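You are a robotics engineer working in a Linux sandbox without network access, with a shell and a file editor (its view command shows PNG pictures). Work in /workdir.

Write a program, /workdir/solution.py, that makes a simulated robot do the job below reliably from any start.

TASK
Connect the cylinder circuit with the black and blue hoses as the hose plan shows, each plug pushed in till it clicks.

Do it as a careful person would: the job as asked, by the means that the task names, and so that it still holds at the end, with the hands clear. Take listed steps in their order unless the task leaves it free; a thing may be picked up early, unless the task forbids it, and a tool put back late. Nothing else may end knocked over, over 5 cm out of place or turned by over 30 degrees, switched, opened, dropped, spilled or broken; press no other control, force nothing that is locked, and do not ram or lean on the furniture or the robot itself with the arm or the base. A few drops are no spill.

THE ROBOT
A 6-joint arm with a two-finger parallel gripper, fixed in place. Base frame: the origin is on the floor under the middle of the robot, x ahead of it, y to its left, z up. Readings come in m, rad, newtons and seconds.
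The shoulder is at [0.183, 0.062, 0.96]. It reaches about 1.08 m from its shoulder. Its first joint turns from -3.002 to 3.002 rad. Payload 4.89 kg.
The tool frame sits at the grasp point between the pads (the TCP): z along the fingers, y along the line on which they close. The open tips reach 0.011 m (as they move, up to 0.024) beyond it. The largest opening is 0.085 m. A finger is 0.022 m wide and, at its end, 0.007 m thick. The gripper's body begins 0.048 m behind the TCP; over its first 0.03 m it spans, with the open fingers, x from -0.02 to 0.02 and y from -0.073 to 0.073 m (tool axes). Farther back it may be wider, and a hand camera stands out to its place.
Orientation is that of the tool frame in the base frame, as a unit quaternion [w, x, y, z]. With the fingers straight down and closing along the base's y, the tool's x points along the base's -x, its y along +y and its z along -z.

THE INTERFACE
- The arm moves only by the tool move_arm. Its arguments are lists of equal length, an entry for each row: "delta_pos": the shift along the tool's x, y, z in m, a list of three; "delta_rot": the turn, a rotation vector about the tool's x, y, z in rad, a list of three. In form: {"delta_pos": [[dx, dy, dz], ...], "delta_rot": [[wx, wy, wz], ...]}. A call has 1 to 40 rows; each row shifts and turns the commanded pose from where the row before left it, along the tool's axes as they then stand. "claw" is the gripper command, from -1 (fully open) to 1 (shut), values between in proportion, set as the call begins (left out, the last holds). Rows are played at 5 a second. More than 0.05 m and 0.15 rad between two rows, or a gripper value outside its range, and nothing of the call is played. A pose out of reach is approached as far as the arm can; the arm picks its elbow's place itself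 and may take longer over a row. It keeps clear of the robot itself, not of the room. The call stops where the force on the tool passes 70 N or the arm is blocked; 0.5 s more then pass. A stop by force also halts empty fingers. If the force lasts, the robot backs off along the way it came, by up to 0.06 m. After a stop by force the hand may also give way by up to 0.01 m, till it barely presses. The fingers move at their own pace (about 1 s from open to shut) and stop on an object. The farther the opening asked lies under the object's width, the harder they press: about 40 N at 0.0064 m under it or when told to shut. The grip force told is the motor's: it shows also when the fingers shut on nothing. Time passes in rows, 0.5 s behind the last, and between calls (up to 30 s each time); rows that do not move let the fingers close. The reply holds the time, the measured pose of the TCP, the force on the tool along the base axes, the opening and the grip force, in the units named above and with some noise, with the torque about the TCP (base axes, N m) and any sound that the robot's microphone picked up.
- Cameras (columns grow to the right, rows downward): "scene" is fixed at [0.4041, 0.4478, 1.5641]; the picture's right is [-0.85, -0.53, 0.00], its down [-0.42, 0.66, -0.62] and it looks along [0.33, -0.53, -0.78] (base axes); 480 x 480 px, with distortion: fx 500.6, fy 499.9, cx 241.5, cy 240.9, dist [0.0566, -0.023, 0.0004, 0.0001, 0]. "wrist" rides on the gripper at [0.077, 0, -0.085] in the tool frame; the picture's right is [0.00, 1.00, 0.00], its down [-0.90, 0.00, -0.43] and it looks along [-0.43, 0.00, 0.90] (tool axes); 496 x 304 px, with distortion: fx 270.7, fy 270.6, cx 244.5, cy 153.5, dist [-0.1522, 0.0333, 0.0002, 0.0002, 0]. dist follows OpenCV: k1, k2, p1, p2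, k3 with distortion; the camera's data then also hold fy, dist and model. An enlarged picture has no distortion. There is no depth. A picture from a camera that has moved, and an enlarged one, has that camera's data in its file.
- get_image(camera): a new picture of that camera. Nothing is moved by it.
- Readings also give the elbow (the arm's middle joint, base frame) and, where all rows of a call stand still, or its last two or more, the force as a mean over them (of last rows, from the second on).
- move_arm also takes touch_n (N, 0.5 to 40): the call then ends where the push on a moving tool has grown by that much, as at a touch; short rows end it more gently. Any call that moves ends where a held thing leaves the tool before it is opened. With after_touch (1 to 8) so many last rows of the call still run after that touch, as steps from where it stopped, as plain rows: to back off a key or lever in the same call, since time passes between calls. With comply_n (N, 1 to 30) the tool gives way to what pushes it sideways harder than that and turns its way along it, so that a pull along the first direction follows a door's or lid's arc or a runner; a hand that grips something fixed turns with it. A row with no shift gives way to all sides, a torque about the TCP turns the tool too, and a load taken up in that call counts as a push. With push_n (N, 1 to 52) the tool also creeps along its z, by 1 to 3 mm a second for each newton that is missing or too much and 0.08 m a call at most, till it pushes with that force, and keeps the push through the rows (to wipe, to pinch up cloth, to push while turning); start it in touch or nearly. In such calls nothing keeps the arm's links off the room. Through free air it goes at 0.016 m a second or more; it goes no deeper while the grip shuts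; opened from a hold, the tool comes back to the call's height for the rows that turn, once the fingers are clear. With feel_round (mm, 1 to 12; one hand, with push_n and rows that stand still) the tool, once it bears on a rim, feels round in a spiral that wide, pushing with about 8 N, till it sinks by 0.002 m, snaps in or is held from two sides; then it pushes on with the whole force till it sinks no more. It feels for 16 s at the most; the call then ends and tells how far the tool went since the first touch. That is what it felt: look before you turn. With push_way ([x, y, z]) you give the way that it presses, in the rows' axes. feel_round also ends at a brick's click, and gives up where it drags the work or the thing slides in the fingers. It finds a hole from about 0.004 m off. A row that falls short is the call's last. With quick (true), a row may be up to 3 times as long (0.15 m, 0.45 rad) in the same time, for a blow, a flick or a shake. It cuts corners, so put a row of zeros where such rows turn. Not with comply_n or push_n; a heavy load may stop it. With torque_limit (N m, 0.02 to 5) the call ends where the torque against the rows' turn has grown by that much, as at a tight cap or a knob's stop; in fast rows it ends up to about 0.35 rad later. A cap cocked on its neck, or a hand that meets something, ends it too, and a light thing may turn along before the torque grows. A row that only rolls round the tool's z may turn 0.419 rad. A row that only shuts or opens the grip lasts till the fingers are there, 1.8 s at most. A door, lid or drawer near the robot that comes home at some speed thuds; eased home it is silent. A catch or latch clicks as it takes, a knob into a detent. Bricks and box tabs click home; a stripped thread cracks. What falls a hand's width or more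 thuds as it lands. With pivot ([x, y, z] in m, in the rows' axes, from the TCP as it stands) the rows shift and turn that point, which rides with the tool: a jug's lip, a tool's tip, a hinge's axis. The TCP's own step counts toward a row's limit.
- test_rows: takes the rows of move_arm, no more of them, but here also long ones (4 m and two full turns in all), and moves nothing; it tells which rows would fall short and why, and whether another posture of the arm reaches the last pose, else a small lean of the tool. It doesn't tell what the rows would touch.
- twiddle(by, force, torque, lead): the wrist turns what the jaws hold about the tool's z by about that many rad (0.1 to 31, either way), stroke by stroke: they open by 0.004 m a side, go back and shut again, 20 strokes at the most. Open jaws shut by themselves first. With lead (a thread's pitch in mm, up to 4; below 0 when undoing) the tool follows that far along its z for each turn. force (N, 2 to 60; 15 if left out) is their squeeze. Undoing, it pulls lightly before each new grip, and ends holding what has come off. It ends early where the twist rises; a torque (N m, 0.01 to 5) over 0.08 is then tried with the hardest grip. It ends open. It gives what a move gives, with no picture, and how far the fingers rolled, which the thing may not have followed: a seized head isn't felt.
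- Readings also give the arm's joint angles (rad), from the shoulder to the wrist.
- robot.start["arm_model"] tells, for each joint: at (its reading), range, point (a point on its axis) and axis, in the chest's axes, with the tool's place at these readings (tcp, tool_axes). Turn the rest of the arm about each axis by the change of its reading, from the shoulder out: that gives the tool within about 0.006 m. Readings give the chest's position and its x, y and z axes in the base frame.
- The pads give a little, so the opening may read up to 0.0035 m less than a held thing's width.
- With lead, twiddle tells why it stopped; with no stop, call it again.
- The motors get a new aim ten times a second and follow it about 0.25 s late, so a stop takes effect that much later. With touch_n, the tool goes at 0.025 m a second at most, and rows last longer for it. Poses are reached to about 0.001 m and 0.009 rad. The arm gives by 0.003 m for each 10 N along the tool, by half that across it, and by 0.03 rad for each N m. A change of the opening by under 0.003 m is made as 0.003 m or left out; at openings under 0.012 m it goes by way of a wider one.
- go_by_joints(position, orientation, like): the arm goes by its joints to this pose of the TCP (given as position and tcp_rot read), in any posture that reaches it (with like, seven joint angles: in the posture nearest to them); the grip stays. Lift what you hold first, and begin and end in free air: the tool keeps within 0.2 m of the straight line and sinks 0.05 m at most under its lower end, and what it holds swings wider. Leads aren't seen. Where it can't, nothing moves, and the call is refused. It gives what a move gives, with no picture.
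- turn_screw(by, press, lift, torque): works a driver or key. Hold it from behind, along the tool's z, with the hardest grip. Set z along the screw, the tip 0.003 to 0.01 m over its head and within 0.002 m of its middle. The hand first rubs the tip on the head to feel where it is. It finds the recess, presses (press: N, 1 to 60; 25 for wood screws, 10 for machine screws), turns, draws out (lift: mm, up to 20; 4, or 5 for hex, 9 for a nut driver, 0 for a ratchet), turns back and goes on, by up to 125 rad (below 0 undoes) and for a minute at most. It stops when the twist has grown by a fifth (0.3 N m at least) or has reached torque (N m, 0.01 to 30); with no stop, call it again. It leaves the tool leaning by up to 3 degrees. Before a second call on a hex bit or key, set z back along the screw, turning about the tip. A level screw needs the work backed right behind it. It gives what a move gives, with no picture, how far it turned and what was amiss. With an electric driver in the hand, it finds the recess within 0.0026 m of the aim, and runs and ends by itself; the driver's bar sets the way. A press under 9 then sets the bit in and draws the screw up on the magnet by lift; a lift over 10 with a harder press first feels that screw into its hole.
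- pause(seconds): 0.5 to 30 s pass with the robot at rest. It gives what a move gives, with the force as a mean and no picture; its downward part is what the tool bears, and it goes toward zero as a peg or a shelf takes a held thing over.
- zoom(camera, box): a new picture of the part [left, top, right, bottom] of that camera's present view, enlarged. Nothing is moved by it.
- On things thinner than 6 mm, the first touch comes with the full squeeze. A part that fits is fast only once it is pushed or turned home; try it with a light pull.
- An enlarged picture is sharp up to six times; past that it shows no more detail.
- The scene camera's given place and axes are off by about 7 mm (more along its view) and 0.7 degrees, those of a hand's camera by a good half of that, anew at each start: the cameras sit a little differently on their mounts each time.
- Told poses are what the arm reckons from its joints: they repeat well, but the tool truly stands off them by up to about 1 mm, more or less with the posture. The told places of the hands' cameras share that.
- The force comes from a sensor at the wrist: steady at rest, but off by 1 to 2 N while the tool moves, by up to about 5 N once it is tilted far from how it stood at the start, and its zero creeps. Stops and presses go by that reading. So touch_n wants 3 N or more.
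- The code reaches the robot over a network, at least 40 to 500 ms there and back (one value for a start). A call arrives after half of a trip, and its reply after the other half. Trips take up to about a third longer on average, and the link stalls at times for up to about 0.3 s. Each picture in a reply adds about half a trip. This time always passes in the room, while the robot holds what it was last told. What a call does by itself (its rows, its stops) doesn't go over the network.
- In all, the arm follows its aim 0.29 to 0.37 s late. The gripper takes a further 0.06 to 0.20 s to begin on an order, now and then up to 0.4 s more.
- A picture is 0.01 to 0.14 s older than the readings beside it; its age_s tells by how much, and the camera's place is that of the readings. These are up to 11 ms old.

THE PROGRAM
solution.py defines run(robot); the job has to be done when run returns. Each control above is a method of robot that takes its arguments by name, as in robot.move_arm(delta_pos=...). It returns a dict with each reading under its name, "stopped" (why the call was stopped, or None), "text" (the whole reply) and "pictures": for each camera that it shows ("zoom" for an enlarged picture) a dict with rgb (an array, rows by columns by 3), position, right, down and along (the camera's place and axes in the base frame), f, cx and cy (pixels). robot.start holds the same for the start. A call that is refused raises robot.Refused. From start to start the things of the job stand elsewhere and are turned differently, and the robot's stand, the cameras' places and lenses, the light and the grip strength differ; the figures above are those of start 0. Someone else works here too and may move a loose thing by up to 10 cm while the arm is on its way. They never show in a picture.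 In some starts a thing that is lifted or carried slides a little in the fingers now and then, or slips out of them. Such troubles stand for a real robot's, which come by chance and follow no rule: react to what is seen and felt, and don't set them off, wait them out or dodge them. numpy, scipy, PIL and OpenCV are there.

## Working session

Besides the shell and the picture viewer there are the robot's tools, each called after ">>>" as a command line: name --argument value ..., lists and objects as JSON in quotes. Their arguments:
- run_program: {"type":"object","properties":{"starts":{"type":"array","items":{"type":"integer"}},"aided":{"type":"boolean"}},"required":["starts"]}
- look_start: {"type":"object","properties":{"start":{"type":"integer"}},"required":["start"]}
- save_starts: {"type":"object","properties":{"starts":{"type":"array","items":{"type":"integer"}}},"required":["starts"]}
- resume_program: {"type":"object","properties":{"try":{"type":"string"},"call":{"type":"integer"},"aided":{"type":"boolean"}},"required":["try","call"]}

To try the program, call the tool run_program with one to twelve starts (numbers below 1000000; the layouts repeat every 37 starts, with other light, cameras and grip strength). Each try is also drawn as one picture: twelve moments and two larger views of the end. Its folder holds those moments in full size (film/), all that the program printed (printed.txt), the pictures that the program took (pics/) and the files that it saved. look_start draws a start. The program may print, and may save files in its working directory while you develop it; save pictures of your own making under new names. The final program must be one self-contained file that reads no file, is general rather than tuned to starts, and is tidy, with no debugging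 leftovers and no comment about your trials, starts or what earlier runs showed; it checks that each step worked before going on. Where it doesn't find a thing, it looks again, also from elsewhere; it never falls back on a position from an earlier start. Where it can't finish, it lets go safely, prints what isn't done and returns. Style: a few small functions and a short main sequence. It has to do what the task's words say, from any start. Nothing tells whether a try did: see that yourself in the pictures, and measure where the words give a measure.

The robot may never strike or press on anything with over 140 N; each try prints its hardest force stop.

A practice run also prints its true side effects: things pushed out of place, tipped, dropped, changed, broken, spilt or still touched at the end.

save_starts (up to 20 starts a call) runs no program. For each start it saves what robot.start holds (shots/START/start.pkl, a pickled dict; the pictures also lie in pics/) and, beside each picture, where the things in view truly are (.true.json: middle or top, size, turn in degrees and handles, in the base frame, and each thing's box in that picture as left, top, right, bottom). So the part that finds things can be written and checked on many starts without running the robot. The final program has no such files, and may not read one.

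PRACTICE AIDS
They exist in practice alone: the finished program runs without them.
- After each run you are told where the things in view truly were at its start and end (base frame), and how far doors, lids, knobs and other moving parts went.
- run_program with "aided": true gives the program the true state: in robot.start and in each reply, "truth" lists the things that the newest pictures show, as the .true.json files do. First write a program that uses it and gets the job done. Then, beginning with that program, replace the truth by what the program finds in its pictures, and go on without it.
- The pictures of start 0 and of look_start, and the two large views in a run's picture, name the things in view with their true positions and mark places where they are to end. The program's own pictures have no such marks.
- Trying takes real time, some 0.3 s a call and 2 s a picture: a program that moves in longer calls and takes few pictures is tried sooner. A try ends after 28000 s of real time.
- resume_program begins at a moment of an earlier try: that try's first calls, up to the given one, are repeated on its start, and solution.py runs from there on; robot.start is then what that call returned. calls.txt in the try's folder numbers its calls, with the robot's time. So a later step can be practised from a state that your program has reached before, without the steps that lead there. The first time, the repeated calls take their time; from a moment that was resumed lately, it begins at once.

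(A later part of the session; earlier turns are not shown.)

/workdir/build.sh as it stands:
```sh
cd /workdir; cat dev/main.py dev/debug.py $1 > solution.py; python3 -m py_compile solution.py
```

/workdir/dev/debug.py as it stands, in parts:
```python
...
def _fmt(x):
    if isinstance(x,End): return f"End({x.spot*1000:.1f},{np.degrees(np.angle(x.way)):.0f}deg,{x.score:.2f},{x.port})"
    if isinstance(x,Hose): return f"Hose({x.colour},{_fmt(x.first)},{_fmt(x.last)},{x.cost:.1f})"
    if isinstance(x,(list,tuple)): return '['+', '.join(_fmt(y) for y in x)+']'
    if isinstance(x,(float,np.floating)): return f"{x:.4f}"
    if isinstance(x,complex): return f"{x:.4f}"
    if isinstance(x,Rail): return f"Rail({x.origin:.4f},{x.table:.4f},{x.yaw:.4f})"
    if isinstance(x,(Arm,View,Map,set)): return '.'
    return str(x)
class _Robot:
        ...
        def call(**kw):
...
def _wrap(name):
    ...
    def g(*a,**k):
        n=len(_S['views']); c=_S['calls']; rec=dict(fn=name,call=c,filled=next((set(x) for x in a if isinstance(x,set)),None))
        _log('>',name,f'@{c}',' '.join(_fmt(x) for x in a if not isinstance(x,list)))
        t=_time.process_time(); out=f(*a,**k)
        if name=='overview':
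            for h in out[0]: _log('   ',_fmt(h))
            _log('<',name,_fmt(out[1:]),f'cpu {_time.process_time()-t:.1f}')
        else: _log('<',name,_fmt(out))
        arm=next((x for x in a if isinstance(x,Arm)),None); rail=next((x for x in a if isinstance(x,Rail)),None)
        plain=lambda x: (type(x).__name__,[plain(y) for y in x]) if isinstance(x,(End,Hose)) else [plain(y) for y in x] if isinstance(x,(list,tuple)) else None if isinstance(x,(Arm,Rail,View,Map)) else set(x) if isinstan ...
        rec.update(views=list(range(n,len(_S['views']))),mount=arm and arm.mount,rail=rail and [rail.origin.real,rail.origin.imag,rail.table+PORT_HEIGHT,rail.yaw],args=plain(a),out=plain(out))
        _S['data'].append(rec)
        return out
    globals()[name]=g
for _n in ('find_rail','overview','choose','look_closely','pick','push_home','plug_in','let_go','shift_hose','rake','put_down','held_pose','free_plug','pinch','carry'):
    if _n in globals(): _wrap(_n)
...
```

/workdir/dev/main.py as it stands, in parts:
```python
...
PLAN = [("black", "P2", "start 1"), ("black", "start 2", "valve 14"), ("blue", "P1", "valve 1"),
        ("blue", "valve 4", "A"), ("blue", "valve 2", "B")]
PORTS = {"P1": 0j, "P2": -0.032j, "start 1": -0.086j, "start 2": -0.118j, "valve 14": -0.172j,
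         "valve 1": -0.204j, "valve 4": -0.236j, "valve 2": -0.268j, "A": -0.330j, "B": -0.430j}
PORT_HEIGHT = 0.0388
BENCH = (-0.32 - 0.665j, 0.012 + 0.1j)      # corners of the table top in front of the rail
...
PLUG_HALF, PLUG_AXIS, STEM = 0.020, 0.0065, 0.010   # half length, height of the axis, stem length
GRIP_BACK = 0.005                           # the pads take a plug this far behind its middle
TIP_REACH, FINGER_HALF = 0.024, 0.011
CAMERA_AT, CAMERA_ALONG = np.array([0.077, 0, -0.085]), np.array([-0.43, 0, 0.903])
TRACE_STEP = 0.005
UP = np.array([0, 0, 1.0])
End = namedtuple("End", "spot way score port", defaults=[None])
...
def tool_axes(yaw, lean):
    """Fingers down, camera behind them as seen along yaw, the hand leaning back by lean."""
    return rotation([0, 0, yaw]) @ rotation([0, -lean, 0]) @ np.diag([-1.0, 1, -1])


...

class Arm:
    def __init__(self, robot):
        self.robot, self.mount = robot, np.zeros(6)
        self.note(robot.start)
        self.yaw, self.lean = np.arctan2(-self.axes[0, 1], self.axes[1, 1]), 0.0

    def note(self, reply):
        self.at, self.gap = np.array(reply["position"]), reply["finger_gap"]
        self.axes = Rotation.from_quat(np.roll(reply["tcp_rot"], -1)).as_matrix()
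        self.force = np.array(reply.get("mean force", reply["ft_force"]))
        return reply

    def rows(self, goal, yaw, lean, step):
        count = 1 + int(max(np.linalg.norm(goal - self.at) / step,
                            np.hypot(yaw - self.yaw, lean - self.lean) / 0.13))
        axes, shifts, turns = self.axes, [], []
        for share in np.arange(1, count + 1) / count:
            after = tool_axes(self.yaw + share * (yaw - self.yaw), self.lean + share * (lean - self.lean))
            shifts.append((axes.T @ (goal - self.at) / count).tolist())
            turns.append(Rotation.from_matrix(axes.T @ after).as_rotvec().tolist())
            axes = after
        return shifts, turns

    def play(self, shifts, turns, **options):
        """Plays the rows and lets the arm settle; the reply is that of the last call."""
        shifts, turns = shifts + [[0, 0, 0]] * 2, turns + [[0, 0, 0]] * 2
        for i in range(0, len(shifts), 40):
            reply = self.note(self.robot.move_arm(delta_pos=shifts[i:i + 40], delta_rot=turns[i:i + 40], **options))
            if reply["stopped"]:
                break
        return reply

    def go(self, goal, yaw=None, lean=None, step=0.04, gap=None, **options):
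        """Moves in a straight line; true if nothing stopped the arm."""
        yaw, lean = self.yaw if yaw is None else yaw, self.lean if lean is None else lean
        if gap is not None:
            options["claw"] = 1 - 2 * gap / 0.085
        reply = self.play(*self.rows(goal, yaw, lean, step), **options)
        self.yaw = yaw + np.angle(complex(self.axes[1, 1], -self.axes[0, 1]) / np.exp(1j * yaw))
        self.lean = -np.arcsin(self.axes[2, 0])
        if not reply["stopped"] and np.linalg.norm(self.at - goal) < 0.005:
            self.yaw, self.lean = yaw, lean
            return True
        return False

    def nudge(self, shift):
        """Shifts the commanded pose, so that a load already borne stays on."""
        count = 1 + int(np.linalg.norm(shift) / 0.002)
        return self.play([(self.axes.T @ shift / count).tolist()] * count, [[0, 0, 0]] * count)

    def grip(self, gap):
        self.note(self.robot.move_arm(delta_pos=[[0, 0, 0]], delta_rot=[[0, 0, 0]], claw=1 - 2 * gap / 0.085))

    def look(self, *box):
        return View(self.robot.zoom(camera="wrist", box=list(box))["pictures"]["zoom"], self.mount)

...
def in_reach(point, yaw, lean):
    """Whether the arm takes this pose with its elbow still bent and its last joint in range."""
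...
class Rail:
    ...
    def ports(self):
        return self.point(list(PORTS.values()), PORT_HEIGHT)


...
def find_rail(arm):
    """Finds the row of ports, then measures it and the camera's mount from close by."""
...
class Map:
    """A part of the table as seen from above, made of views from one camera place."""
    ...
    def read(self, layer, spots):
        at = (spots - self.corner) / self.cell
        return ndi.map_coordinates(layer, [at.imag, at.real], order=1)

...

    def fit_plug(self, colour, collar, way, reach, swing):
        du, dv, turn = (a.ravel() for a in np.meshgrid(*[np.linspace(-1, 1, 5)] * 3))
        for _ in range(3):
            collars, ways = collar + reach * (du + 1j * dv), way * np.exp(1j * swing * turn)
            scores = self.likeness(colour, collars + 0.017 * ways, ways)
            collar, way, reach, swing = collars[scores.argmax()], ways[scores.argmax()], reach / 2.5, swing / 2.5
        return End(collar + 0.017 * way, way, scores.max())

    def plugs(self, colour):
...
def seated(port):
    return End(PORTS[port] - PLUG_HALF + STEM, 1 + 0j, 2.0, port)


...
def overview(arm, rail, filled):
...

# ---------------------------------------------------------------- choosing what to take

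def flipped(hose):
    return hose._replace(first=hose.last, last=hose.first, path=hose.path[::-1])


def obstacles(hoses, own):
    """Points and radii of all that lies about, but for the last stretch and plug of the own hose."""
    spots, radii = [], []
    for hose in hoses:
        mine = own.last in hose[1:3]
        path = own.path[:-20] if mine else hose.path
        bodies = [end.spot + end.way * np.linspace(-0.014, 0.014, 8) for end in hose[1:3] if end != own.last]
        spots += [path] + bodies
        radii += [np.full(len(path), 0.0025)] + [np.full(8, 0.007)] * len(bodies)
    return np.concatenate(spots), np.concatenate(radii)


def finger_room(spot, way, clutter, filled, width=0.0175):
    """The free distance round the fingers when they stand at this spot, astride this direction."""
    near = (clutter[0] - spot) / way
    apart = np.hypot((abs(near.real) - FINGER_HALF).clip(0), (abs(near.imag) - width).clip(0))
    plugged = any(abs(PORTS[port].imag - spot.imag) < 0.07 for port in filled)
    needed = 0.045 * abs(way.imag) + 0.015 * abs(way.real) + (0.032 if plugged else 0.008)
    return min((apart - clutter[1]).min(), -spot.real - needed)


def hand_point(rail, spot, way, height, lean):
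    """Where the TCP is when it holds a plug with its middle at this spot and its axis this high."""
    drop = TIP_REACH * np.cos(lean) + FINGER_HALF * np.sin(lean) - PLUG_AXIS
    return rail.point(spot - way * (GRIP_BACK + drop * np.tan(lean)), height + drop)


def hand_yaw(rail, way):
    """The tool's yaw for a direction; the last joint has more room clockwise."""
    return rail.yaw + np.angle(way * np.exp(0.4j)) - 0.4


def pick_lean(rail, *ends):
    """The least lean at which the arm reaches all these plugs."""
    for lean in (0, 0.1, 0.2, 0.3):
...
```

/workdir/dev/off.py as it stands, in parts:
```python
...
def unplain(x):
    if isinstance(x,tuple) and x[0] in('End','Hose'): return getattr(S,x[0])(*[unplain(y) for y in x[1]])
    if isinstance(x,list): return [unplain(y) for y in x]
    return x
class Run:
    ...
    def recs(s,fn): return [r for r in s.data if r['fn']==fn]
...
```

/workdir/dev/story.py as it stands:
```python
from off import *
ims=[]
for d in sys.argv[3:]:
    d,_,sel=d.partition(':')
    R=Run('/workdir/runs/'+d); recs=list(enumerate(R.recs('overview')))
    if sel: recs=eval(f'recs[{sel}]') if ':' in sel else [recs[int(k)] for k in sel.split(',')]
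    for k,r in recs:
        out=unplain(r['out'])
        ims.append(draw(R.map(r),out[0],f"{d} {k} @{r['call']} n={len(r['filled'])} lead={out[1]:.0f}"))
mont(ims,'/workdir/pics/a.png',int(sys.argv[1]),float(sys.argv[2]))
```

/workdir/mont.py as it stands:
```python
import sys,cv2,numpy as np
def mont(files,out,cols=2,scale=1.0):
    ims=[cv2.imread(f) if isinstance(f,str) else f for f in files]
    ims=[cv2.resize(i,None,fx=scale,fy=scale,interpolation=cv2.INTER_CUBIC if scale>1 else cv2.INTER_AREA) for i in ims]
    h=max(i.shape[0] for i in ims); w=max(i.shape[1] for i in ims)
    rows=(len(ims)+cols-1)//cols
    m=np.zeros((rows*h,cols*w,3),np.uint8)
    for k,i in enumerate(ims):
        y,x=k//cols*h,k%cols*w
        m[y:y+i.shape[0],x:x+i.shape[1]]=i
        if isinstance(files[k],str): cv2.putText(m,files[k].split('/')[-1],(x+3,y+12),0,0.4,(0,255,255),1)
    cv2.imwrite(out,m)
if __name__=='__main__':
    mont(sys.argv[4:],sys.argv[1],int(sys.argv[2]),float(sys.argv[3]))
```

View /workdir/pics/a.png

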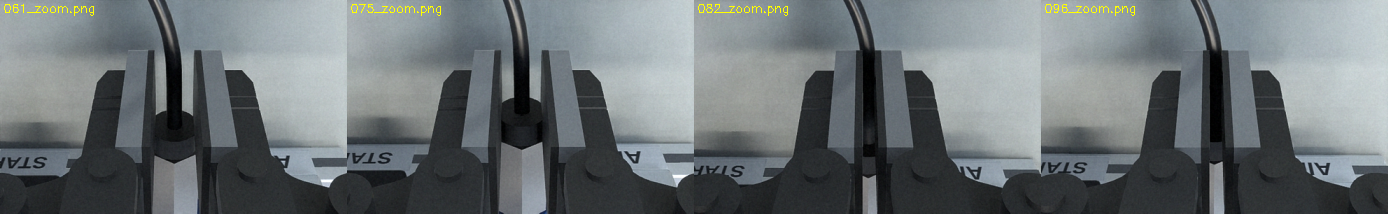

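```bash
cd /workdir; cp dev/main.py dev/main_v1.py; python3 - <<'E'
s=open('dev/main.py').read()
s=s.replace('''GRIP_BACK = 0.005                           # the pads take a plug this far behind its middle
TIP_REACH, FINGER_HALF = 0.024, 0.011
''','''GRIP_BACK = 0.025                           # from a plug's middle to the pads' middle, on its collar
TIP_REACH, FINGER_HALF, OPENING = 0.024, 0.011, 0.020
CARRY_HEIGHT = 0.06
''')
a=s.index('class Arm:'); b=s.index('    def nudge(')
s=s[:a]+'''class Arm:
    def __init__(self, robot):
        self.robot, self.mount = robot, np.zeros(6)
        self.note(robot.start)
        self.yaw, self.lean = self.posture

    def note(self, reply):
        self.at, self.gap = np.array(reply["position"]), reply["finger_gap"]
        self.axes = Rotation.from_quat(np.roll(reply["tcp_rot"], -1)).as_matrix()
        self.force = np.array(reply.get("mean force", reply["ft_force"]))
        wound = reply["joint angles"][0] - reply["joint angles"][-1]
        yaw = wound + np.angle(complex(self.axes[1, 1], -self.axes[0, 1]) / np.exp(1j * wound))
        self.posture = np.array([yaw, -np.arcsin(self.axes[2, 0])])
        return reply

    def rows(self, goal, step):
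        change = [self.yaw, self.lean] - self.posture
        count = 1 + int(max(np.linalg.norm(goal - self.at) / step, np.linalg.norm(change) / 0.13))
        axes, shifts, turns = self.axes, [], []
        for share in np.arange(1, count + 1) / count:
            after = tool_axes(*self.posture + share * change)
            shifts.append((axes.T @ (goal - self.at) / count).tolist())
            turns.append(Rotation.from_matrix(axes.T @ after).as_rotvec().tolist())
            axes = after
        return shifts, turns

    def play(self, shifts, turns, **options):
        """Plays the rows and lets the arm settle; the reply is that of the last call."""
        shifts, turns = shifts + [[0, 0, 0]] * 2, turns + [[0, 0, 0]] * 2
        for i in range(0, len(shifts), 40):
            reply = self.note(self.robot.move_arm(delta_pos=shifts[i:i + 40], delta_rot=turns[i:i + 40], **options))
            if reply["stopped"]:
                break
        return reply

    def go(self, goal, yaw=None, lean=None, step=0.04, gap=None, **options):
        """Moves in a straight line; true if nothing stopped the arm."""
        self.yaw, self.lean = self.yaw if yaw is None else yaw, self.lean if lean is None else lean
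        if gap is not None:
            options["claw"] = 1 - 2 * gap / 0.085
        return not self.play(*self.rows(goal, step), **options)["stopped"]

'''+s[b:]
a=s.index('# ---------------------------------------------------------------- choosing what to take')
s=s[:a]+'''# ---------------------------------------------------------------- choosing what to take

def flipped(hose):
    return hose._replace(first=hose.last, last=hose.first, path=hose.path[::-1])


def clutter_round(hose, hoses):
    """Points and radii of all other hoses and their plugs."""
    spots, radii = [np.array([1 + 0j])], [[0]]
    for other in hoses:
        if {*other[1:3]} != {*hose[1:3]}:
            spots += [other.path] + [end.spot + end.way * np.linspace(-0.014, 0.014, 8) for end in other[1:3]]
            radii += [np.full(len(other.path), 0.0025), np.full(16, 0.007)]
    return np.concatenate(spots), np.concatenate(radii)


def room_on_table(spots, ways, clutter):
    """The free distance round the fingers where they stand astride these directions."""
    near = (clutter[0] - np.asarray(spots)[..., None]) / np.asarray(ways)[..., None]
    apart = np.hypot((abs(near.real) - FINGER_HALF - 0.004).clip(0), (abs(near.imag) - OPENING / 2 - 0.007).clip(0))
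    return (apart - clutter[1]).min(-1)


def room_at_rail(spots, ways, filled):
    """The free distance between the hand and the valves or the plugs in them."""
    plugged = sum(abs(PORTS[port].imag - spots.imag) < 0.065 for port in filled) > 0
    fingers = 0.045 * abs(ways.imag) + 0.015 * abs(ways.real) + np.where(plugged, 0.032, 0.008)
    return -spots.real - np.maximum(fingers, -0.1 * ways.real)


def hand_point(rail, spot, way, height, lean):
    """Where the TCP is when the fingertips hold what lies at this spot, with its axis this high."""
    drop = TIP_REACH * np.cos(lean) + FINGER_HALF * np.sin(lean) - PLUG_AXIS
    return rail.point(spot - way * drop * np.tan(lean), height + drop)


def hand_yaw(rail, way):
    """The tool's yaw for a direction; the last joint has more room clockwise."""
    return rail.yaw + np.angle(way * np.exp(0.4j)) - 0.4


def collar(plug):
    return plug.spot - GRIP_BACK * plug.way


def reaches(rail, spot, way, lean=0):
    return all(in_reach(hand_point(rail, spot, way, height, lean), hand_yaw(rail, way), lean)
               for height in (PLUG_AXIS, PLUG_AXIS + 0.08))


def pick_lean(rail, plug, port):
    """The least lean at which the arm reaches both the plug and the port."""
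    return next((lean for lean in (0, 0.05, 0.1, 0.15)
                 if all(reaches(rail, collar(end), end.way, lean) for end in (plug, seated(port)))), None)


def plug_room(rail, hose, plug, port, clutter, filled):
    """The free distance round the hand at this plug; below zero if it cannot be taken there."""
    if pick_lean(rail, plug, port) is None or (hose.first.port and np.angle(plug.way) > 1):
        return -0.05
    return min(room_on_table(collar(plug), plug.way, clutter), room_at_rail(collar(plug), plug.way, filled),
               room_on_table(plug.spot, plug.way, clutter) + 0.004)


def choose(rail, hoses, filled):
    """The next hose, turned so that its last end is to go in; the port; whether the plug lies free."""
    colour, *ports = next(link for link in PLAN if not set(link[1:]) <= filled)
    port, options = next(port for port in ports if port not in filled), []
    for hose in hoses:
        if hose.colour == colour and not hose.last.port and bool(hose.first.port) == (port == ports[1]):
            if not hose.first.port and hose.first.spot.imag > hose.last.spot.imag:
                hose = flipped(hose)
            free = plug_room(rail, hose, hose.last, port, clutter_round(hose, hoses), filled) > 0.001
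            options.append((0.1 * free + 2 * hose.path.real.mean() + hose.path.imag.mean(), hose, free))
    _, hose, free = max(options, key=lambda option: option[0], default=(0, None, False))
    return hose, port, free


def off_bench(spots, margin=0.03):
    """How far these spots lie outside the part of the table where a plug is safe."""
    low, high = BENCH[0] + margin * (1 + 1j), -margin + 0.03j
    return abs(spots - spots.real.clip(low.real, high.real) - 1j * spots.imag.clip(low.imag, high.imag))


def other_places(hose, index, dice, count=300):
    """Random places and directions for one point of a hose, with where its two plugs would then lie."""
    behind, ahead = index * TRACE_STEP, (len(hose.path) - 1 - index) * TRACE_STEP
    if hose.first.port:
        swing = dice.uniform(-0.2, 1.4, count)
        bend = swing * dice.uniform(1.2, 2, count)
        spots = hose.path[0] - 0.95 * behind * np.sinc(bend / 2 / np.pi) * np.exp(1j * swing)
        ways = -np.exp(1j * bend)
    else:
        spots = hose.path[index] + dice.uniform(0.03, 0.25, count) * np.exp(2j * np.pi * dice.random(count))
        ways = np.exp(1j * np.angle(spots - hose.path[0] if behind > ahead else hose.path[-1] - spots))
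    tails = spots if hose.first.port else spots - (behind + PLUG_HALF) * ways
    return zip(spots, ways, spots + (ahead + PLUG_HALF) * ways, tails)


def plan_shift(rail, hose, port, clutter, filled, dice):
    """Where to pinch a hose and where to lay it so that its last plug comes free; None if nowhere."""
    ways = np.exp(1j * np.angle(ndi.gaussian_filter1d(hose.path, 2, order=1, mode="nearest")))
    sides = np.where(ways.real < -0.4, -1, 1)
    usable = [i for i in range(16 if hose.first.port else 4, len(ways) - 4)
              if room_at_rail(hose.path[i], sides[i] * ways[i], filled) > 0
              and reaches(rail, hose.path[i], sides[i] * ways[i])]
    if not usable:
        return None
    rooms = room_on_table(hose.path[usable], ways[usable], clutter).clip(None, 0.006)
    index = usable[np.argmax(rooms + np.array(usable) * 0.00015 + dice.uniform(0, 0.002, len(usable)))]
    start, options = (hose.path[index], sides[index] * ways[index]), []
    for spot, way, plug, tail in other_places(hose, index, dice):
        goal = spot, sides[index] * way
        turn = abs(hand_yaw(rail, goal[1]) - hand_yaw(rail, start[1]))
        if turn < 2.4 and reaches(rail, *goal) and room_at_rail(*goal, filled) > 0:
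            merit = (min(plug_room(rail, hose, End(plug, way, 0), port, clutter, filled), 0.035)
                     + min(room_on_table(spot, way, clutter), 0.005) - off_bench(np.array([spot, plug, tail])).sum()
                     - 0.05 * abs(spot - start[0]) - 0.005 * turn)
            options.append((merit, goal))
    if options:
        lift = min(0.04 + 0.6 * abs(hose.last.spot - start[0]), 0.08 if hose.first.port else 0.12)
        return start, max(options, key=lambda option: option[0])[1], lift


# ---------------------------------------------------------------- handling

def look_closely(arm, rail, colour, plug, lean):
    """Hovers over a plug and measures it anew; None if it is no longer there."""
    yaw = hand_yaw(rail, plug.way)
    arm.go(hand_point(rail, plug.spot, plug.way, PLUG_AXIS, lean) - 0.08 * tool_axes(yaw, lean)[:, 2], yaw, lean)
    corner = 0.05 + 0.05j
    near = Map([arm.look(148, 92, 348, 214)], rail, plug.spot - corner, plug.spot + corner, 0.0004)
    found = near.fit_plug(colour, plug.spot - 0.017 * plug.way, plug.way, 0.005, 0.2)
    return found if found.score > 1.3 else None


def touch_down(arm, rail, spot, way, lean, gap):
    """Lowers the fingertips till they touch; gives how far that is above the table."""
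    point = hand_point(rail, spot, way, PLUG_AXIS, lean)
    arm.go(point + CARRY_HEIGHT * UP, hand_yaw(rail, way), lean, gap=gap)
    if arm.go(point + 0.006 * UP, step=0.01, touch_n=8):
        arm.go(point - 0.004 * UP, step=0.001, touch_n=4)
    rise = arm.at[2] - point[2]
    arm.nudge(0.0005 * UP)
    return rise


def let_go(arm):
    arm.grip(OPENING)
    arm.go(arm.at + 0.08 * UP, step=0.02)


def holds_collar(arm):
    return 0.0105 < arm.gap < 0.0126


def pick(arm, rail, plug, lean):
    """Takes a plug by its collar, the pads against the shoulder ahead; gives the rise, or None."""
    rise = touch_down(arm, rail, collar(plug) - 0.004 * plug.way, plug.way, lean, OPENING)
    if rise < 0.0032:
        arm.grip(0.013)
        arm.nudge(0.007 * (rail.point(plug.way, 0) - rail.point(0, 0)))
        arm.grip(0)
        if holds_collar(arm):
            return rise
    let_go(arm)


def carry(arm, goal, yaw, height):
    """Lifts what is held to this height and brings it to the goal; true if nothing caught on the way."""
    return (arm.go(np.r_[arm.at[:2], height], step=0.015, touch_n=10)
            and arm.go(np.r_[goal[:2], height], yaw, step=0.02, touch_n=10)
            and arm.go(goal, step=0.01, touch_n=8))


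def push_home(arm, rail, port, rise):
    """Pushes the held plug into the port; true once it has clicked."""
    home = hand_point(rail, collar(seated(port)), 1, PORT_HEIGHT + rise, arm.lean)
    inward = rail.point(1, 0) - rail.point(0, 0)
    arm.go(home - 0.012 * inward, step=0.005, touch_n=10)
    rest = arm.force
    for _ in range(18):
        clicked = "snap" in arm.nudge(0.0015 * inward)["text"]
        push, short = (rest - arm.force) @ inward, (home - arm.at) @ inward
        if clicked or push > 32 or (push > 10 and short > 0.0085):
            break
    arm.nudge((3 - push) / 3000 * inward)
    if not clicked:
        arm.go(home - 0.02 * inward, step=0.003, touch_n=10)
    return clicked


def plug_in(arm, rail, hose, port):
    """Puts the hose's last plug into the port; where that fails, the plug is laid back."""
    lean = pick_lean(rail, hose.last, port)
    plug = look_closely(arm, rail, hose.colour, hose.last, lean)
    rise = plug and pick(arm, rail, plug, lean)
    if rise is None:
        return False
    origin, yaw = arm.at, arm.yaw
    before = hand_point(rail, collar(seated(port)) - 0.02, 1, PORT_HEIGHT + rise, lean)
    arrived = carry(arm, before, rail.yaw, origin[2] + CARRY_HEIGHT) and holds_collar(arm)
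    arm.look(200, 160, 296, 270)
    clicked = arrived and push_home(arm, rail, port, rise)
    if not clicked and arm.gap > 0.001:
        carry(arm, origin + 0.003 * UP, yaw, origin[2] + CARRY_HEIGHT)
    let_go(arm)
    return clicked


def shift_hose(arm, rail, start, goal, lift):
    """Pinches a hose and lays that point down at the goal."""
    touch_down(arm, rail, *start, 0, OPENING)
    arm.grip(0)
    if arm.gap > 0.001:
        carry(arm, hand_point(rail, *goal, PLUG_AXIS + 0.005, 0), hand_yaw(rail, goal[1]), arm.at[2] + lift)
    let_go(arm)


def rake(arm, rail, hose, filled):
    """Draws a hose away from the rail with the shut fingertips."""
    crowded = sum(abs(PORTS[port].imag - hose.path.imag) < 0.05 for port in filled)
    far = [not reaches(rail, spot, 1, 0.5) for spot in hose.path]
    spot = hose.path[np.argmin(hose.path.real + crowded + far)]
    spot = complex(min(spot.real + 0.016, 0.002), spot.imag)
    arm.go(hand_point(rail, spot - 0.05, 1, 0.1, 0.5), rail.yaw, 0.5, gap=0)
    touch_down(arm, rail, spot, 1, 0.5, 0)
    arm.go(arm.at + rail.point(-0.09, 0) - rail.point(0, 0), step=0.005, touch_n=15)
    arm.go(arm.at + 0.1 * UP, step=0.02)


def free_plug(arm, rail, hose, port, hoses, filled, dice):
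    shift = plan_shift(rail, hose, port, clutter_round(hose, hoses), filled, dice)
    if shift:
        shift_hose(arm, rail, *shift)
    else:
        rake(arm, rail, hose, filled)


def run(robot):
    arm, filled, dice = Arm(robot), set(), np.random.default_rng(0)
    rail, setbacks, failed = find_rail(arm), 0, 0
    while len(filled) < len(PORTS) and setbacks < 6:
        hoses, lead = overview(arm, rail, filled)
        hose, port, free = choose(rail, hoses, filled)
        setbacks += 1
        if free and lead > 4 and failed < 2:
            failed += 1
            if plug_in(arm, rail, hose, port):
                filled.add(port)
                setbacks = failed = 0
        elif hose:
            free_plug(arm, rail, hose, port, hoses, filled, dice)
            failed = 0
    overview(arm, rail, filled)
    print("filled", len(filled))
'''
s=s.replace("def fit_plug(self, colour, collar, way, reach, swing):","def fit_plug(self, colour, collar, way, reach, swing):")
open('dev/main.py','w').write(s)
E
sed -i "s/'shift_hose','rake',/'shift_hose','rake','plan_shift','touch_down',/" dev/debug.py; sed -i "s/if isinstance(x,(Arm,View,Map,set)): return '.'/if isinstance(x,(Arm,View,Map,set,np.random.Generator)) or (isinstance(x,np.ndarray) and x.size>3): return '.'/; s/None if isinstance(x,(Arm,Rail,View,Map))/None if isinstance(x,(Arm,Rail,View,Map,np.random.Generator))/" dev/debug.py; sh build.sh; cd dev; python3 - <<'E'
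from off import *
for P1 in ((0.919,0.01),(0.919,0.06),(0.869,0.01)):
    r=S.Rail([*P1,0.7788,0])
    print(P1,[S.pick_lean(r,S.End(-0.15-0.2j,-1j,0),p) for p in S.PORTS])
R=Run('../runs/010_start0'); rec=R.recs('overview')[-1]; H=unplain(rec['out'])[0]; rail=S.Rail(rec['rail'])
h,port,free=S.choose(rail,H,rec['filled']); print(port,free)
import time; t=time.time(); print(S.plan_shift(rail,h,port,S.clutter_round(h,H),rec['filled'],np.random.default_rng(0)),time.time()-t)
E
```

```text
(0.919, 0.01) [0, 0, 0, 0, 0, 0, 0, 0, 0, 0.1]
(0.919, 0.06) [0, 0, 0, 0, 0, 0, 0, 0, 0, 0.05]
(0.869, 0.01) [0, 0, 0, 0, 0, 0, 0, 0, 0, 0]
valve 14 False
((np.complex128(-0.1321226537261164-0.27551090209350343j), np.complex128(-0.14040767044783048-0.9900937764067671j)), (np.complex128(-0.19437520267986896-0.20139335042246387j), np.complex128(-0.6506768224941301-0.7593547739159492j)), np.float64(0.06245818178327904)) 0.10630226135253906
```

>>> run_program --starts '[0,9]' --aided true

```text
start 0: the program ran to its end; ended at 365 s after 202 calls; force stops 0; side effects: none; picture: runs/014_start0/film.png
truly, at the start (base frame, m): black hose middle [0.818, 0.057, 0.743]; black hose plug middle [0.805, 0.186, 0.746], turned -177.0 degrees; black hose plug middle [0.831, -0.072, 0.746], turned -176.0 degrees; black hose middle [0.745, -0.174, 0.743]; black hose plug middle [0.751, -0.045, 0.746], turned 179.0 degrees; black hose plug middle [0.74, -0.304, 0.746], turned 176.0 degrees; blue hose middle [0.769, -0.007, 0.743]; blue hose plug middle [0.725, 0.193, 0.746], turned -172.0 degrees; blue hose plug middle [0.814, -0.207, 0.746], turned -173.0 degrees; blue hose middle [0.713, 0.011, 0.743]; blue hose plug middle [0.663, 0.209, 0.746], turned -171.0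 degrees; blue hose plug middle [0.764, -0.187, 0.747], turned -74.0 degrees; blue hose middle [0.597, -0.018, 0.743]; blue hose plug middle [0.585, 0.186, 0.746], turned 178.0 degrees; blue hose plug middle [0.609, -0.222, 0.746], turned 178.0 degrees
truly, at the end (base frame, m): black hose middle [0.787, 0.156, 0.77]; black hose plug middle [0.859, 0.178, 0.778], turned 74.0 degrees; black hose plug middle [0.859, 0.124, 0.778], turned -90.0 degrees; black hose middle [0.755, 0.037, 0.789]; black hose plug middle [0.856, 0.091, 0.779], turned -119.0 degrees; black hose plug middle [0.682, 0.021, 0.75], turned -124.0 degrees; blue hose middle [0.769, -0.007, 0.743]; blue hose plug middle [0.725, 0.193, 0.746], turned -172.0 degrees; blue hose plug middle [0.814, -0.207, 0.746], turned -173.0 degrees; blue hose middle [0.699, -0.009, 0.743]; blue hose plug middle [0.667, 0.192, 0.746], turned -179.0 degrees; blue hose plug middle [0.766, -0.2, 0.746], turned -157.0 degrees; blue hose middle [0.597, -0.018, 0.743]; blue hose plug middle [0.585, 0.186, 0.746], turned 178.0 degrees; blue hose plug middle [0.609, -0.222, 0.746], turned 178.0 degrees
filled 3

start 9: the program ran to its end; ended at 610 s after 345 calls; force stops 0; side effects: none; picture: runs/014_start9/film.png
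truly, at the start (base frame, m): black hose middle [0.702, -0.001, 0.743]; black hose plug middle [0.67, 0.125, 0.746], turned -168.0 degrees; black hose plug middle [0.734, -0.127, 0.746], turned -168.0 degrees; black hose middle [0.643, -0.225, 0.743]; black hose plug middle [0.65, -0.096, 0.746], turned 175.0 degrees; black hose plug middle [0.636, -0.355, 0.746], turned 175.0 degrees; blue hose middle [0.567, -0.243, 0.743]; blue hose plug middle [0.602, -0.041, 0.746], turned 165.0 degrees; blue hose plug middle [0.532, -0.444, 0.746], turned 165.0 degrees; blue hose middle [0.549, -0.037, 0.743]; blue hose plug middle [0.564, 0.168, 0.746], turned 170.0 degrees; blue hose plug middle [0.533, -0.241, 0.746], turned 170.0 degrees; blue hose middle [0.482, -0.156, 0.743]; blue hose plug middle [0.479, 0.048, 0.746], turned 176.0 degrees; blue hose plug middle [0.484, -0.361, 0.746], turned 176.0 degrees; coil spring middle [0.533, 0.23, 0.748], turned 120.0 degrees
truly, at the end (base frame, m): black hose middle [0.687, 0.052, 0.768]; black hose plug middle [0.759, 0.077, 0.778], turned -43.0 degrees; black hose plug middle [0.759, 0.024, 0.778], turned 163.0 degrees; black hose middle [0.687, -0.042, 0.77]; black hose plug middle [0.759, -0.008, 0.778], turned -53.0 degrees; black hose plug middle [0.759, -0.063, 0.778], turned -89.0 degrees; blue hose middle [0.653, -0.169, 0.759]; blue hose plug middle [0.758, -0.127, 0.778], turned 85.0 degrees; blue hose plug middle [0.759, -0.22, 0.778], turned -164.0 degrees; blue hose middle [0.662, 0.003, 0.759]; blue hose plug middle [0.759, 0.11, 0.778], turned -88.0 degrees; blue hose plug middle [0.759, -0.094, 0.778], turned -89.0 degrees; blue hose middle [0.656, -0.236, 0.761]; blue hose plug middle [0.759, -0.158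, 0.778], turned -72.0 degrees; blue hose plug middle [0.758, -0.321, 0.778], turned -15.0 degrees
filled 10
```

```bash
cd /workdir; cat > dev/brief.py <<'E'
"""one line per action of a run"""
import re,sys
for d in sys.argv[1:]:
    L=open('/workdir/runs/'+d+'/log.txt').read().split('\n'); print('==',d)
    line=''; fn=[]; peak=0; g=0
    for l in L:
        if l.startswith('> '):
            fn.append(l.split()[1])
            if fn[-1]=='overview':
                if line: print(line)
                line=l.split()[2]; 
            if fn[-1]=='push_home': peak=0; lat=''
            if fn[-1] in('rake','shift_hose'): line+=' '+fn[-1].upper()
        elif l.startswith('< '):
            n=fn.pop(); v=l.split(' ',2)[2]
            if n=='find_rail': print(v)
            if n=='overview': line+=' lead='+v.split()[0][1:5]
            if n=='choose': line+=' '+re.sub(r'Hose\((\w+),End\([^)]*\),End\(([^)]*),[^,]*\),([\d.]+)\)',r'\1 \2 c\3',v)
            if n=='look_closely': line+=' look '+v[4:].replace(',None)','')
            if n=='pick': line+=f' pick {v} gap {gap}'
            if n=='push_home': line+=f' push {v} peak {peak:.0f} {lat} g{g:.0f}'
        elif l.startswith('    #'):
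            m=re.search(r'F=\[(.*?), (.*?), (.*?)\] gap=(\S+) g=(\S+)',l)
            if float(m[5])>10: gap=m[4]; g=float(m[5])
            if fn and fn[-1]=='push_home' and -float(m[1])>peak: peak=-float(m[1]); lat=f'({float(m[2]):.0f},{float(m[3]):.0f})'
            if 'stopped' in l and fn and fn[-1]!='touch_down': line+=f' [STOP {fn[-1]}: {l.split("stopped")[1][:45]}]'
            if 'heard' in l and 'snap' not in l: line+=' ['+l.split('heard')[1][:20]+']'
        elif 'Traceback' in l or 'Error' in l: line+=' '+l
    print(line)
E
python3 dev/brief.py $(ls runs | tail -2)
```

```text
== 014_start0
Rail(0.8691+0.2085j,0.7387,-0.0024)
@11 lead=inf] [black -63.9-23.8j,93deg,2.00 c2.8, P2, True] look -62.8-23.2j,95deg,2.10 pick 0.0011 gap 0.012 push True peak 18 (0,2) g40
@43 lead=24.7 [black -62.9-220.9j,-63deg,1.91 c6.0, start 1, True] look -64.7-222.0j,-67deg,2.14 pick 0.0014 gap 0.012 push True peak 19 (1,2) g40
@75 lead=inf] [black -117.6-254.9j,88deg,2.06 c5.0, start 2, False] SHIFT_HOSE
@90 lead=inf] [black -161.2-386.9j,70deg,2.06 c1.1, start 2, True] look -159.6-387.0j,69deg,2.03 pick 0.0013 gap 0.012 push True peak 16 (2,2) g40
@122 lead=15.0 [black -181.6-292.6j,-118deg,1.61 c14.4, valve 14, False] SHIFT_HOSE
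@137 lead=20.3 [black -150.2-286.1j,-80deg,1.90 c10.2, valve 14, False] SHIFT_HOSE
@152 lead=20.4 [black -174.8-236.0j,-73deg,1.85 c10.0, valve 14, False] SHIFT_HOSE [STOP carry:  in row 7: the force on the tool changed by a]
@165 lead=22.6 [black -204.3-173.8j,-87deg,1.84 c7.7, valve 14, False] SHIFT_HOSE [STOP carry:  in row 6: the force on the tool changed by a]
@178 lead=18.3 [black -199.6-133.1j,-96deg,1.45 c10.4, valve 14, False] SHIFT_HOSE [STOP carry:  in row 6: the force on the tool changed by a]
@192 lead=inf] [None, valve 14, False]
@197 lead=inf]
== 014_start9
Rail(0.7683+0.1109j,0.7397,0.0021)
@11 lead=inf] [black -98.7+15.4j,99deg,1.99 c1.0, P2, True] look -99.7+14.2j,102deg,2.17 pick 0.0009 gap 0.012 push True peak 18 (-2,2) g35
@44 lead=25.3 [black -45.4-217.4j,-62deg,1.76 c4.7, start 1, True] look -44.4-219.7j,-65deg,1.93 pick 0.0011 gap 0.012 push True peak 19 (-1,1) g36
@77 lead=inf] [black -120.7-204.8j,93deg,1.99 c1.4, start 2, True] look -119.2-206.3j,88deg,2.14 pick 0.0011 gap 0.012 push True peak 18 (-1,1) g36
@110 lead=23.3 [black -139.6-304.5j,-95deg,1.82 c6.9, valve 14, True] look -138.0-307.9j,-93deg,2.17 pick 0.0012 gap 0.012 push True peak 19 (-0,-0) g36
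@143 lead=inf] [blue -205.0+61.0j,87deg,2.18 c2.9, P1, True] look -204.6+58.4j,85deg,2.28 pick 0.0010 gap 0.012 push True peak 18 (-2,1) g34
@176 lead=26.5 [blue -228.9-309.3j,-109deg,1.99 c4.4, valve 1, True] look -225.7-313.9j,-104deg,2.14 pick 0.0010 gap 0.012 push True peak 19 (-1,1) g36
@209 lead=inf] [blue -165.1-149.3j,79deg,2.15 c2.6, valve 4, True] look -165.2-149.6j,77deg,2.19 pick 0.0011 gap 0.012 push True peak 19 (-2,2) g35
@242 lead=28.1 [blue -236.1-538.9j,-108deg,2.15 c3.4, A, True] look -234.1-541.7j,-105deg,2.16 pick 0.0013 gap 0.012 push True peak 19 (-1,1) g35
@275 lead=inf] [blue -291.4-58.8j,94deg,2.19 c2.7, valve 2, True] look -291.8-59.9j,92deg,2.14 pick 0.0012 gap 0.012 push True peak 19 (0,1) g34
@308 lead=27.9 [blue -286.0-484.0j,-90deg,2.13 c3.6, B, True] look -283.9-485.5j,-88deg,2.14 pick 0.0011 gap 0.012 push True peak 18 (0,0) g36
@340 lead=inf]
```

```bash
cd /workdir; (cd dev; python3 story.py 2 0.8 014_start0:2:10); sed -n '/> overview @137/,/> overview @178/p' runs/014_start0/log.txt | grep -v "blue" | cut -c1-170
```

```text
> overview @137 . Rail(0.8691+0.2085j,0.7387,-0.0024) .
    #138 t=253.6 p=[0.6492, -0.0924, 1.1685] F=[-0.88, 0.11, 0.9] gap=0.0847 g=0.2 
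    Hose(black,End(-10.0-32.0j,0deg,2.00,P2),End(-10.0-86.0j,0deg,2.00,start 1),11.5)
    Hose(black,End(-10.0-118.0j,0deg,2.00,start 2),End(-150.2-286.1j,-80deg,1.90,None),10.2)
< overview [20.3935] cpu 0.8
> choose @142 Rail(0.8691+0.2085j,0.7387,-0.0024) .
< choose [Hose(black,End(-10.0-118.0j,0deg,2.00,start 2),End(-150.2-286.1j,-80deg,1.90,None),10.2), valve 14, False]
> free_plug @142 . Rail(0.8691+0.2085j,0.7387,-0.0024) Hose(black,End(-10.0-118.0j,0deg,2.00,start 2),End(-150.2-286.1j,-80deg,1.90,None),10.2) valve 14 . .
> plan_shift @142 Rail(0.8691+0.2085j,0.7387,-0.0024) Hose(black,End(-10.0-118.0j,0deg,2.00,start 2),End(-150.2-286.1j,-80deg,1.90,None),10.2) valve 14 [., .] . .
< plan_shift [[-0.1485-0.1965j, 0.4969+0.8678j], [-0.1592-0.1650j, 0.8807+0.4737j], 0.0800]
> shift_hose @142 . Rail(0.8691+0.2085j,0.7387,-0.0024) [-0.1485-0.1965j, 0.4969+0.8678j] [-0.1592-0.1650j, 0.8807+0.4737j] 0.0800
> touch_down @142 . Rail(0.8691+0.2085j,0.7387,-0.0024) -0.1485-0.1965j 0.4969+0.8678j 0 0.0200
    #143 t=258.2 p=[0.7207, 0.0125, 0.823] F=[0.37, -0.2, 0.49] gap=0.0199 g=0.0 
    #144 t=261.5 p=[0.7205, 0.0122, 0.7685] F=[0.24, 0.46, 0.67] gap=0.0199 g=0.1 
    #145 t=263.7 p=[0.7205, 0.0121, 0.7638] F=[-0.4, -0.7, 1.4] gap=0.0199 g=0.2 stopped in row 8: the force on the tool changed by as much as was asked; the commanded po
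    #146 t=265.1 p=[0.7206, 0.0121, 0.7639] F=[-0.36, -0.59, 1.03] gap=0.0199 g=0.0 
< touch_down 0.0011
    #147 t=266.6 p=[0.7204, 0.0129, 0.7642] F=[0.0, -0.35, 0.95] gap=0.0024 g=39.9 
> carry @147 . [0.7096 0.0439 0.7677] 0.4911 0.8442
    #148 t=271.0 p=[0.7205, 0.0133, 0.8438] F=[1.72, 1.26, -0.62] gap=0.0024 g=40.0 
    #149 t=273.4 p=[0.7092, 0.0431, 0.8451] F=[-0.37, -0.53, 0.62] gap=0.0024 g=40.0 
    #150 t=277.7 p=[0.7092, 0.0445, 0.7675] F=[-0.25, -0.65, 0.47] gap=0.0024 g=39.9 
< carry True
> let_go @150 .
    #151 t=279.0 p=[0.7092, 0.0445, 0.7675] F=[-0.56, -0.57, 0.79] gap=0.0204 g=0.0 
    #152 t=281.0 p=[0.7092, 0.0444, 0.847] F=[-0.59, -0.02, 0.61] gap=0.0204 g=0.1 
< let_go None
< shift_hose None
< free_plug None
> overview @152 . Rail(0.8691+0.2085j,0.7387,-0.0024) .
    #153 t=283.9 p=[0.6529, -0.0908, 1.1703] F=[-0.63, 0.2, 1.29] gap=0.0852 g=0.1 
    Hose(black,End(-10.0-32.0j,0deg,2.00,P2),End(-10.0-86.0j,0deg,2.00,start 1),12.3)
    Hose(black,End(-10.0-118.0j,0deg,2.00,start 2),End(-174.8-236.0j,-73deg,1.85,None),10.0)
< overview [20.4041] cpu 1.0
> choose @157 Rail(0.8691+0.2085j,0.7387,-0.0024) .
< choose [Hose(black,End(-10.0-118.0j,0deg,2.00,start 2),End(-174.8-236.0j,-73deg,1.85,None),10.0), valve 14, False]
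> free_plug @157 . Rail(0.8691+0.2085j,0.7387,-0.0024) Hose(black,End(-10.0-118.0j,0deg,2.00,start 2),End(-174.8-236.0j,-73deg,1.85,None),10.0) valve 14 . .
> plan_shift @157 Rail(0.8691+0.2085j,0.7387,-0.0024) Hose(black,End(-10.0-118.0j,0deg,2.00,start 2),End(-174.8-236.0j,-73deg,1.85,None),10.0) valve 14 [., .] . .
< plan_shift [[-0.1562-0.1445j, 0.8755+0.4833j], [-0.1493-0.1484j, 0.9067+0.4219j], 0.0800]
> shift_hose @157 . Rail(0.8691+0.2085j,0.7387,-0.0024) [-0.1562-0.1445j, 0.8755+0.4833j] [-0.1493-0.1484j, 0.9067+0.4219j] 0.0800
> touch_down @157 . Rail(0.8691+0.2085j,0.7387,-0.0024) -0.1562-0.1445j 0.8755+0.4833j 0 0.0200
    #158 t=288.7 p=[0.713, 0.0636, 0.823] F=[0.22, 0.18, 0.73] gap=0.0209 g=0.1 
    #159 t=292.1 p=[0.7132, 0.0644, 0.7683] F=[0.11, -0.12, 0.5] gap=0.0204 g=0.0 
    #160 t=294.2 p=[0.7126, 0.064, 0.764] F=[-0.9, 0.3, 1.3] gap=0.0209 g=0.0 stopped in row 8: the force on the tool changed by as much as was asked; the commanded pose 
    #161 t=295.5 p=[0.7127, 0.0641, 0.764] F=[-0.39, 0.03, 0.48] gap=0.0209 g=0.1 
< touch_down 0.0013
    #162 t=297.1 p=[0.7128, 0.0639, 0.7642] F=[-0.41, -0.07, 0.63] gap=0.0024 g=39.9 
> carry @162 . [0.7195 0.0604 0.7677] 0.4331 0.8442
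    #163 t=301.1 p=[0.7158, 0.0647, 0.8371] F=[5.0, 1.4, -1.3] gap=0.0024 g=39.6 stopped in row 7: the force on the tool changed by as much as was asked; the commanded po
< carry False
> let_go @163 .
    #164 t=303.3 p=[0.7165, 0.0645, 0.837] F=[0.11, 0.43, -0.31] gap=0.0204 g=0.1 
    #165 t=305.2 p=[0.7136, 0.0646, 0.917] F=[-0.54, 0.2, 0.35] gap=0.0204 g=0.1 
< let_go None
< shift_hose None
< free_plug None
> overview @165 . Rail(0.8691+0.2085j,0.7387,-0.0024) .
    #166 t=308.0 p=[0.6516, -0.0906, 1.1711] F=[-1.15, -0.17, 1.08] gap=0.0847 g=0.1 
    Hose(black,End(-10.0-32.0j,0deg,2.00,P2),End(-10.0-86.0j,0deg,2.00,start 1),11.7)
    Hose(black,End(-10.0-118.0j,0deg,2.00,start 2),End(-204.3-173.8j,-87deg,1.84,None),7.7)
< overview [22.6337] cpu 0.9
> choose @170 Rail(0.8691+0.2085j,0.7387,-0.0024) .
< choose [Hose(black,End(-10.0-118.0j,0deg,2.00,start 2),End(-204.3-173.8j,-87deg,1.84,None),7.7), valve 14, False]
> free_plug @170 . Rail(0.8691+0.2085j,0.7387,-0.0024) Hose(black,End(-10.0-118.0j,0deg,2.00,start 2),End(-204.3-173.8j,-87deg,1.84,None),7.7) valve 14 . .
> plan_shift @170 Rail(0.8691+0.2085j,0.7387,-0.0024) Hose(black,End(-10.0-118.0j,0deg,2.00,start 2),End(-204.3-173.8j,-87deg,1.84,None),7.7) valve 14 [., .] . .
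< plan_shift [[-0.1623-0.0979j, 0.9365+0.3507j], [-0.1548-0.1608j, 0.8935+0.4491j], 0.0800]
> shift_hose @170 . Rail(0.8691+0.2085j,0.7387,-0.0024) [-0.1623-0.0979j, 0.9365+0.3507j] [-0.1548-0.1608j, 0.8935+0.4491j] 0.0800
> touch_down @170 . Rail(0.8691+0.2085j,0.7387,-0.0024) -0.1623-0.0979j 0.9365+0.3507j 0 0.0200
    #171 t=312.9 p=[0.7074, 0.112, 0.8228] F=[-0.08, 0.27, 0.32] gap=0.0199 g=0.0 
    #172 t=316.2 p=[0.7066, 0.1107, 0.7689] F=[-0.32, -0.34, 0.89] gap=0.0199 g=0.1 
    #173 t=318.6 p=[0.7068, 0.1106, 0.764] F=[-0.2, 1.1, 1.6] gap=0.0199 g=0.1 stopped in row 8: the force on the tool changed by as much as was asked; the commanded pose
    #174 t=319.9 p=[0.7068, 0.1106, 0.764] F=[-0.24, 0.8, 1.46] gap=0.0199 g=0.0 
< touch_down 0.0013
    #175 t=321.5 p=[0.7068, 0.1106, 0.7639] F=[-0.15, 0.6, 1.04] gap=0.0017 g=40.2 
> carry @175 . [0.714  0.048  0.7677] 0.4634 0.8439
    #176 t=324.9 p=[0.7087, 0.11, 0.822] F=[6.0, -1.1, -1.5] gap=0.0017 g=40.0 stopped in row 6: the force on the tool changed by as much as was asked; the commanded pose
< carry False
> let_go @176 .
    #177 t=326.7 p=[0.708, 0.11, 0.8224] F=[0.8, -0.14, -0.01] gap=0.0197 g=0.1 
    #178 t=328.6 p=[0.7062, 0.1108, 0.9026] F=[-0.39, 0.29, 0.37] gap=0.0197 g=0.1 
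< let_go None
< shift_hose None
< free_plug None
> overview @178 . Rail(0.8691+0.2085j,0.7387,-0.0024) .
```

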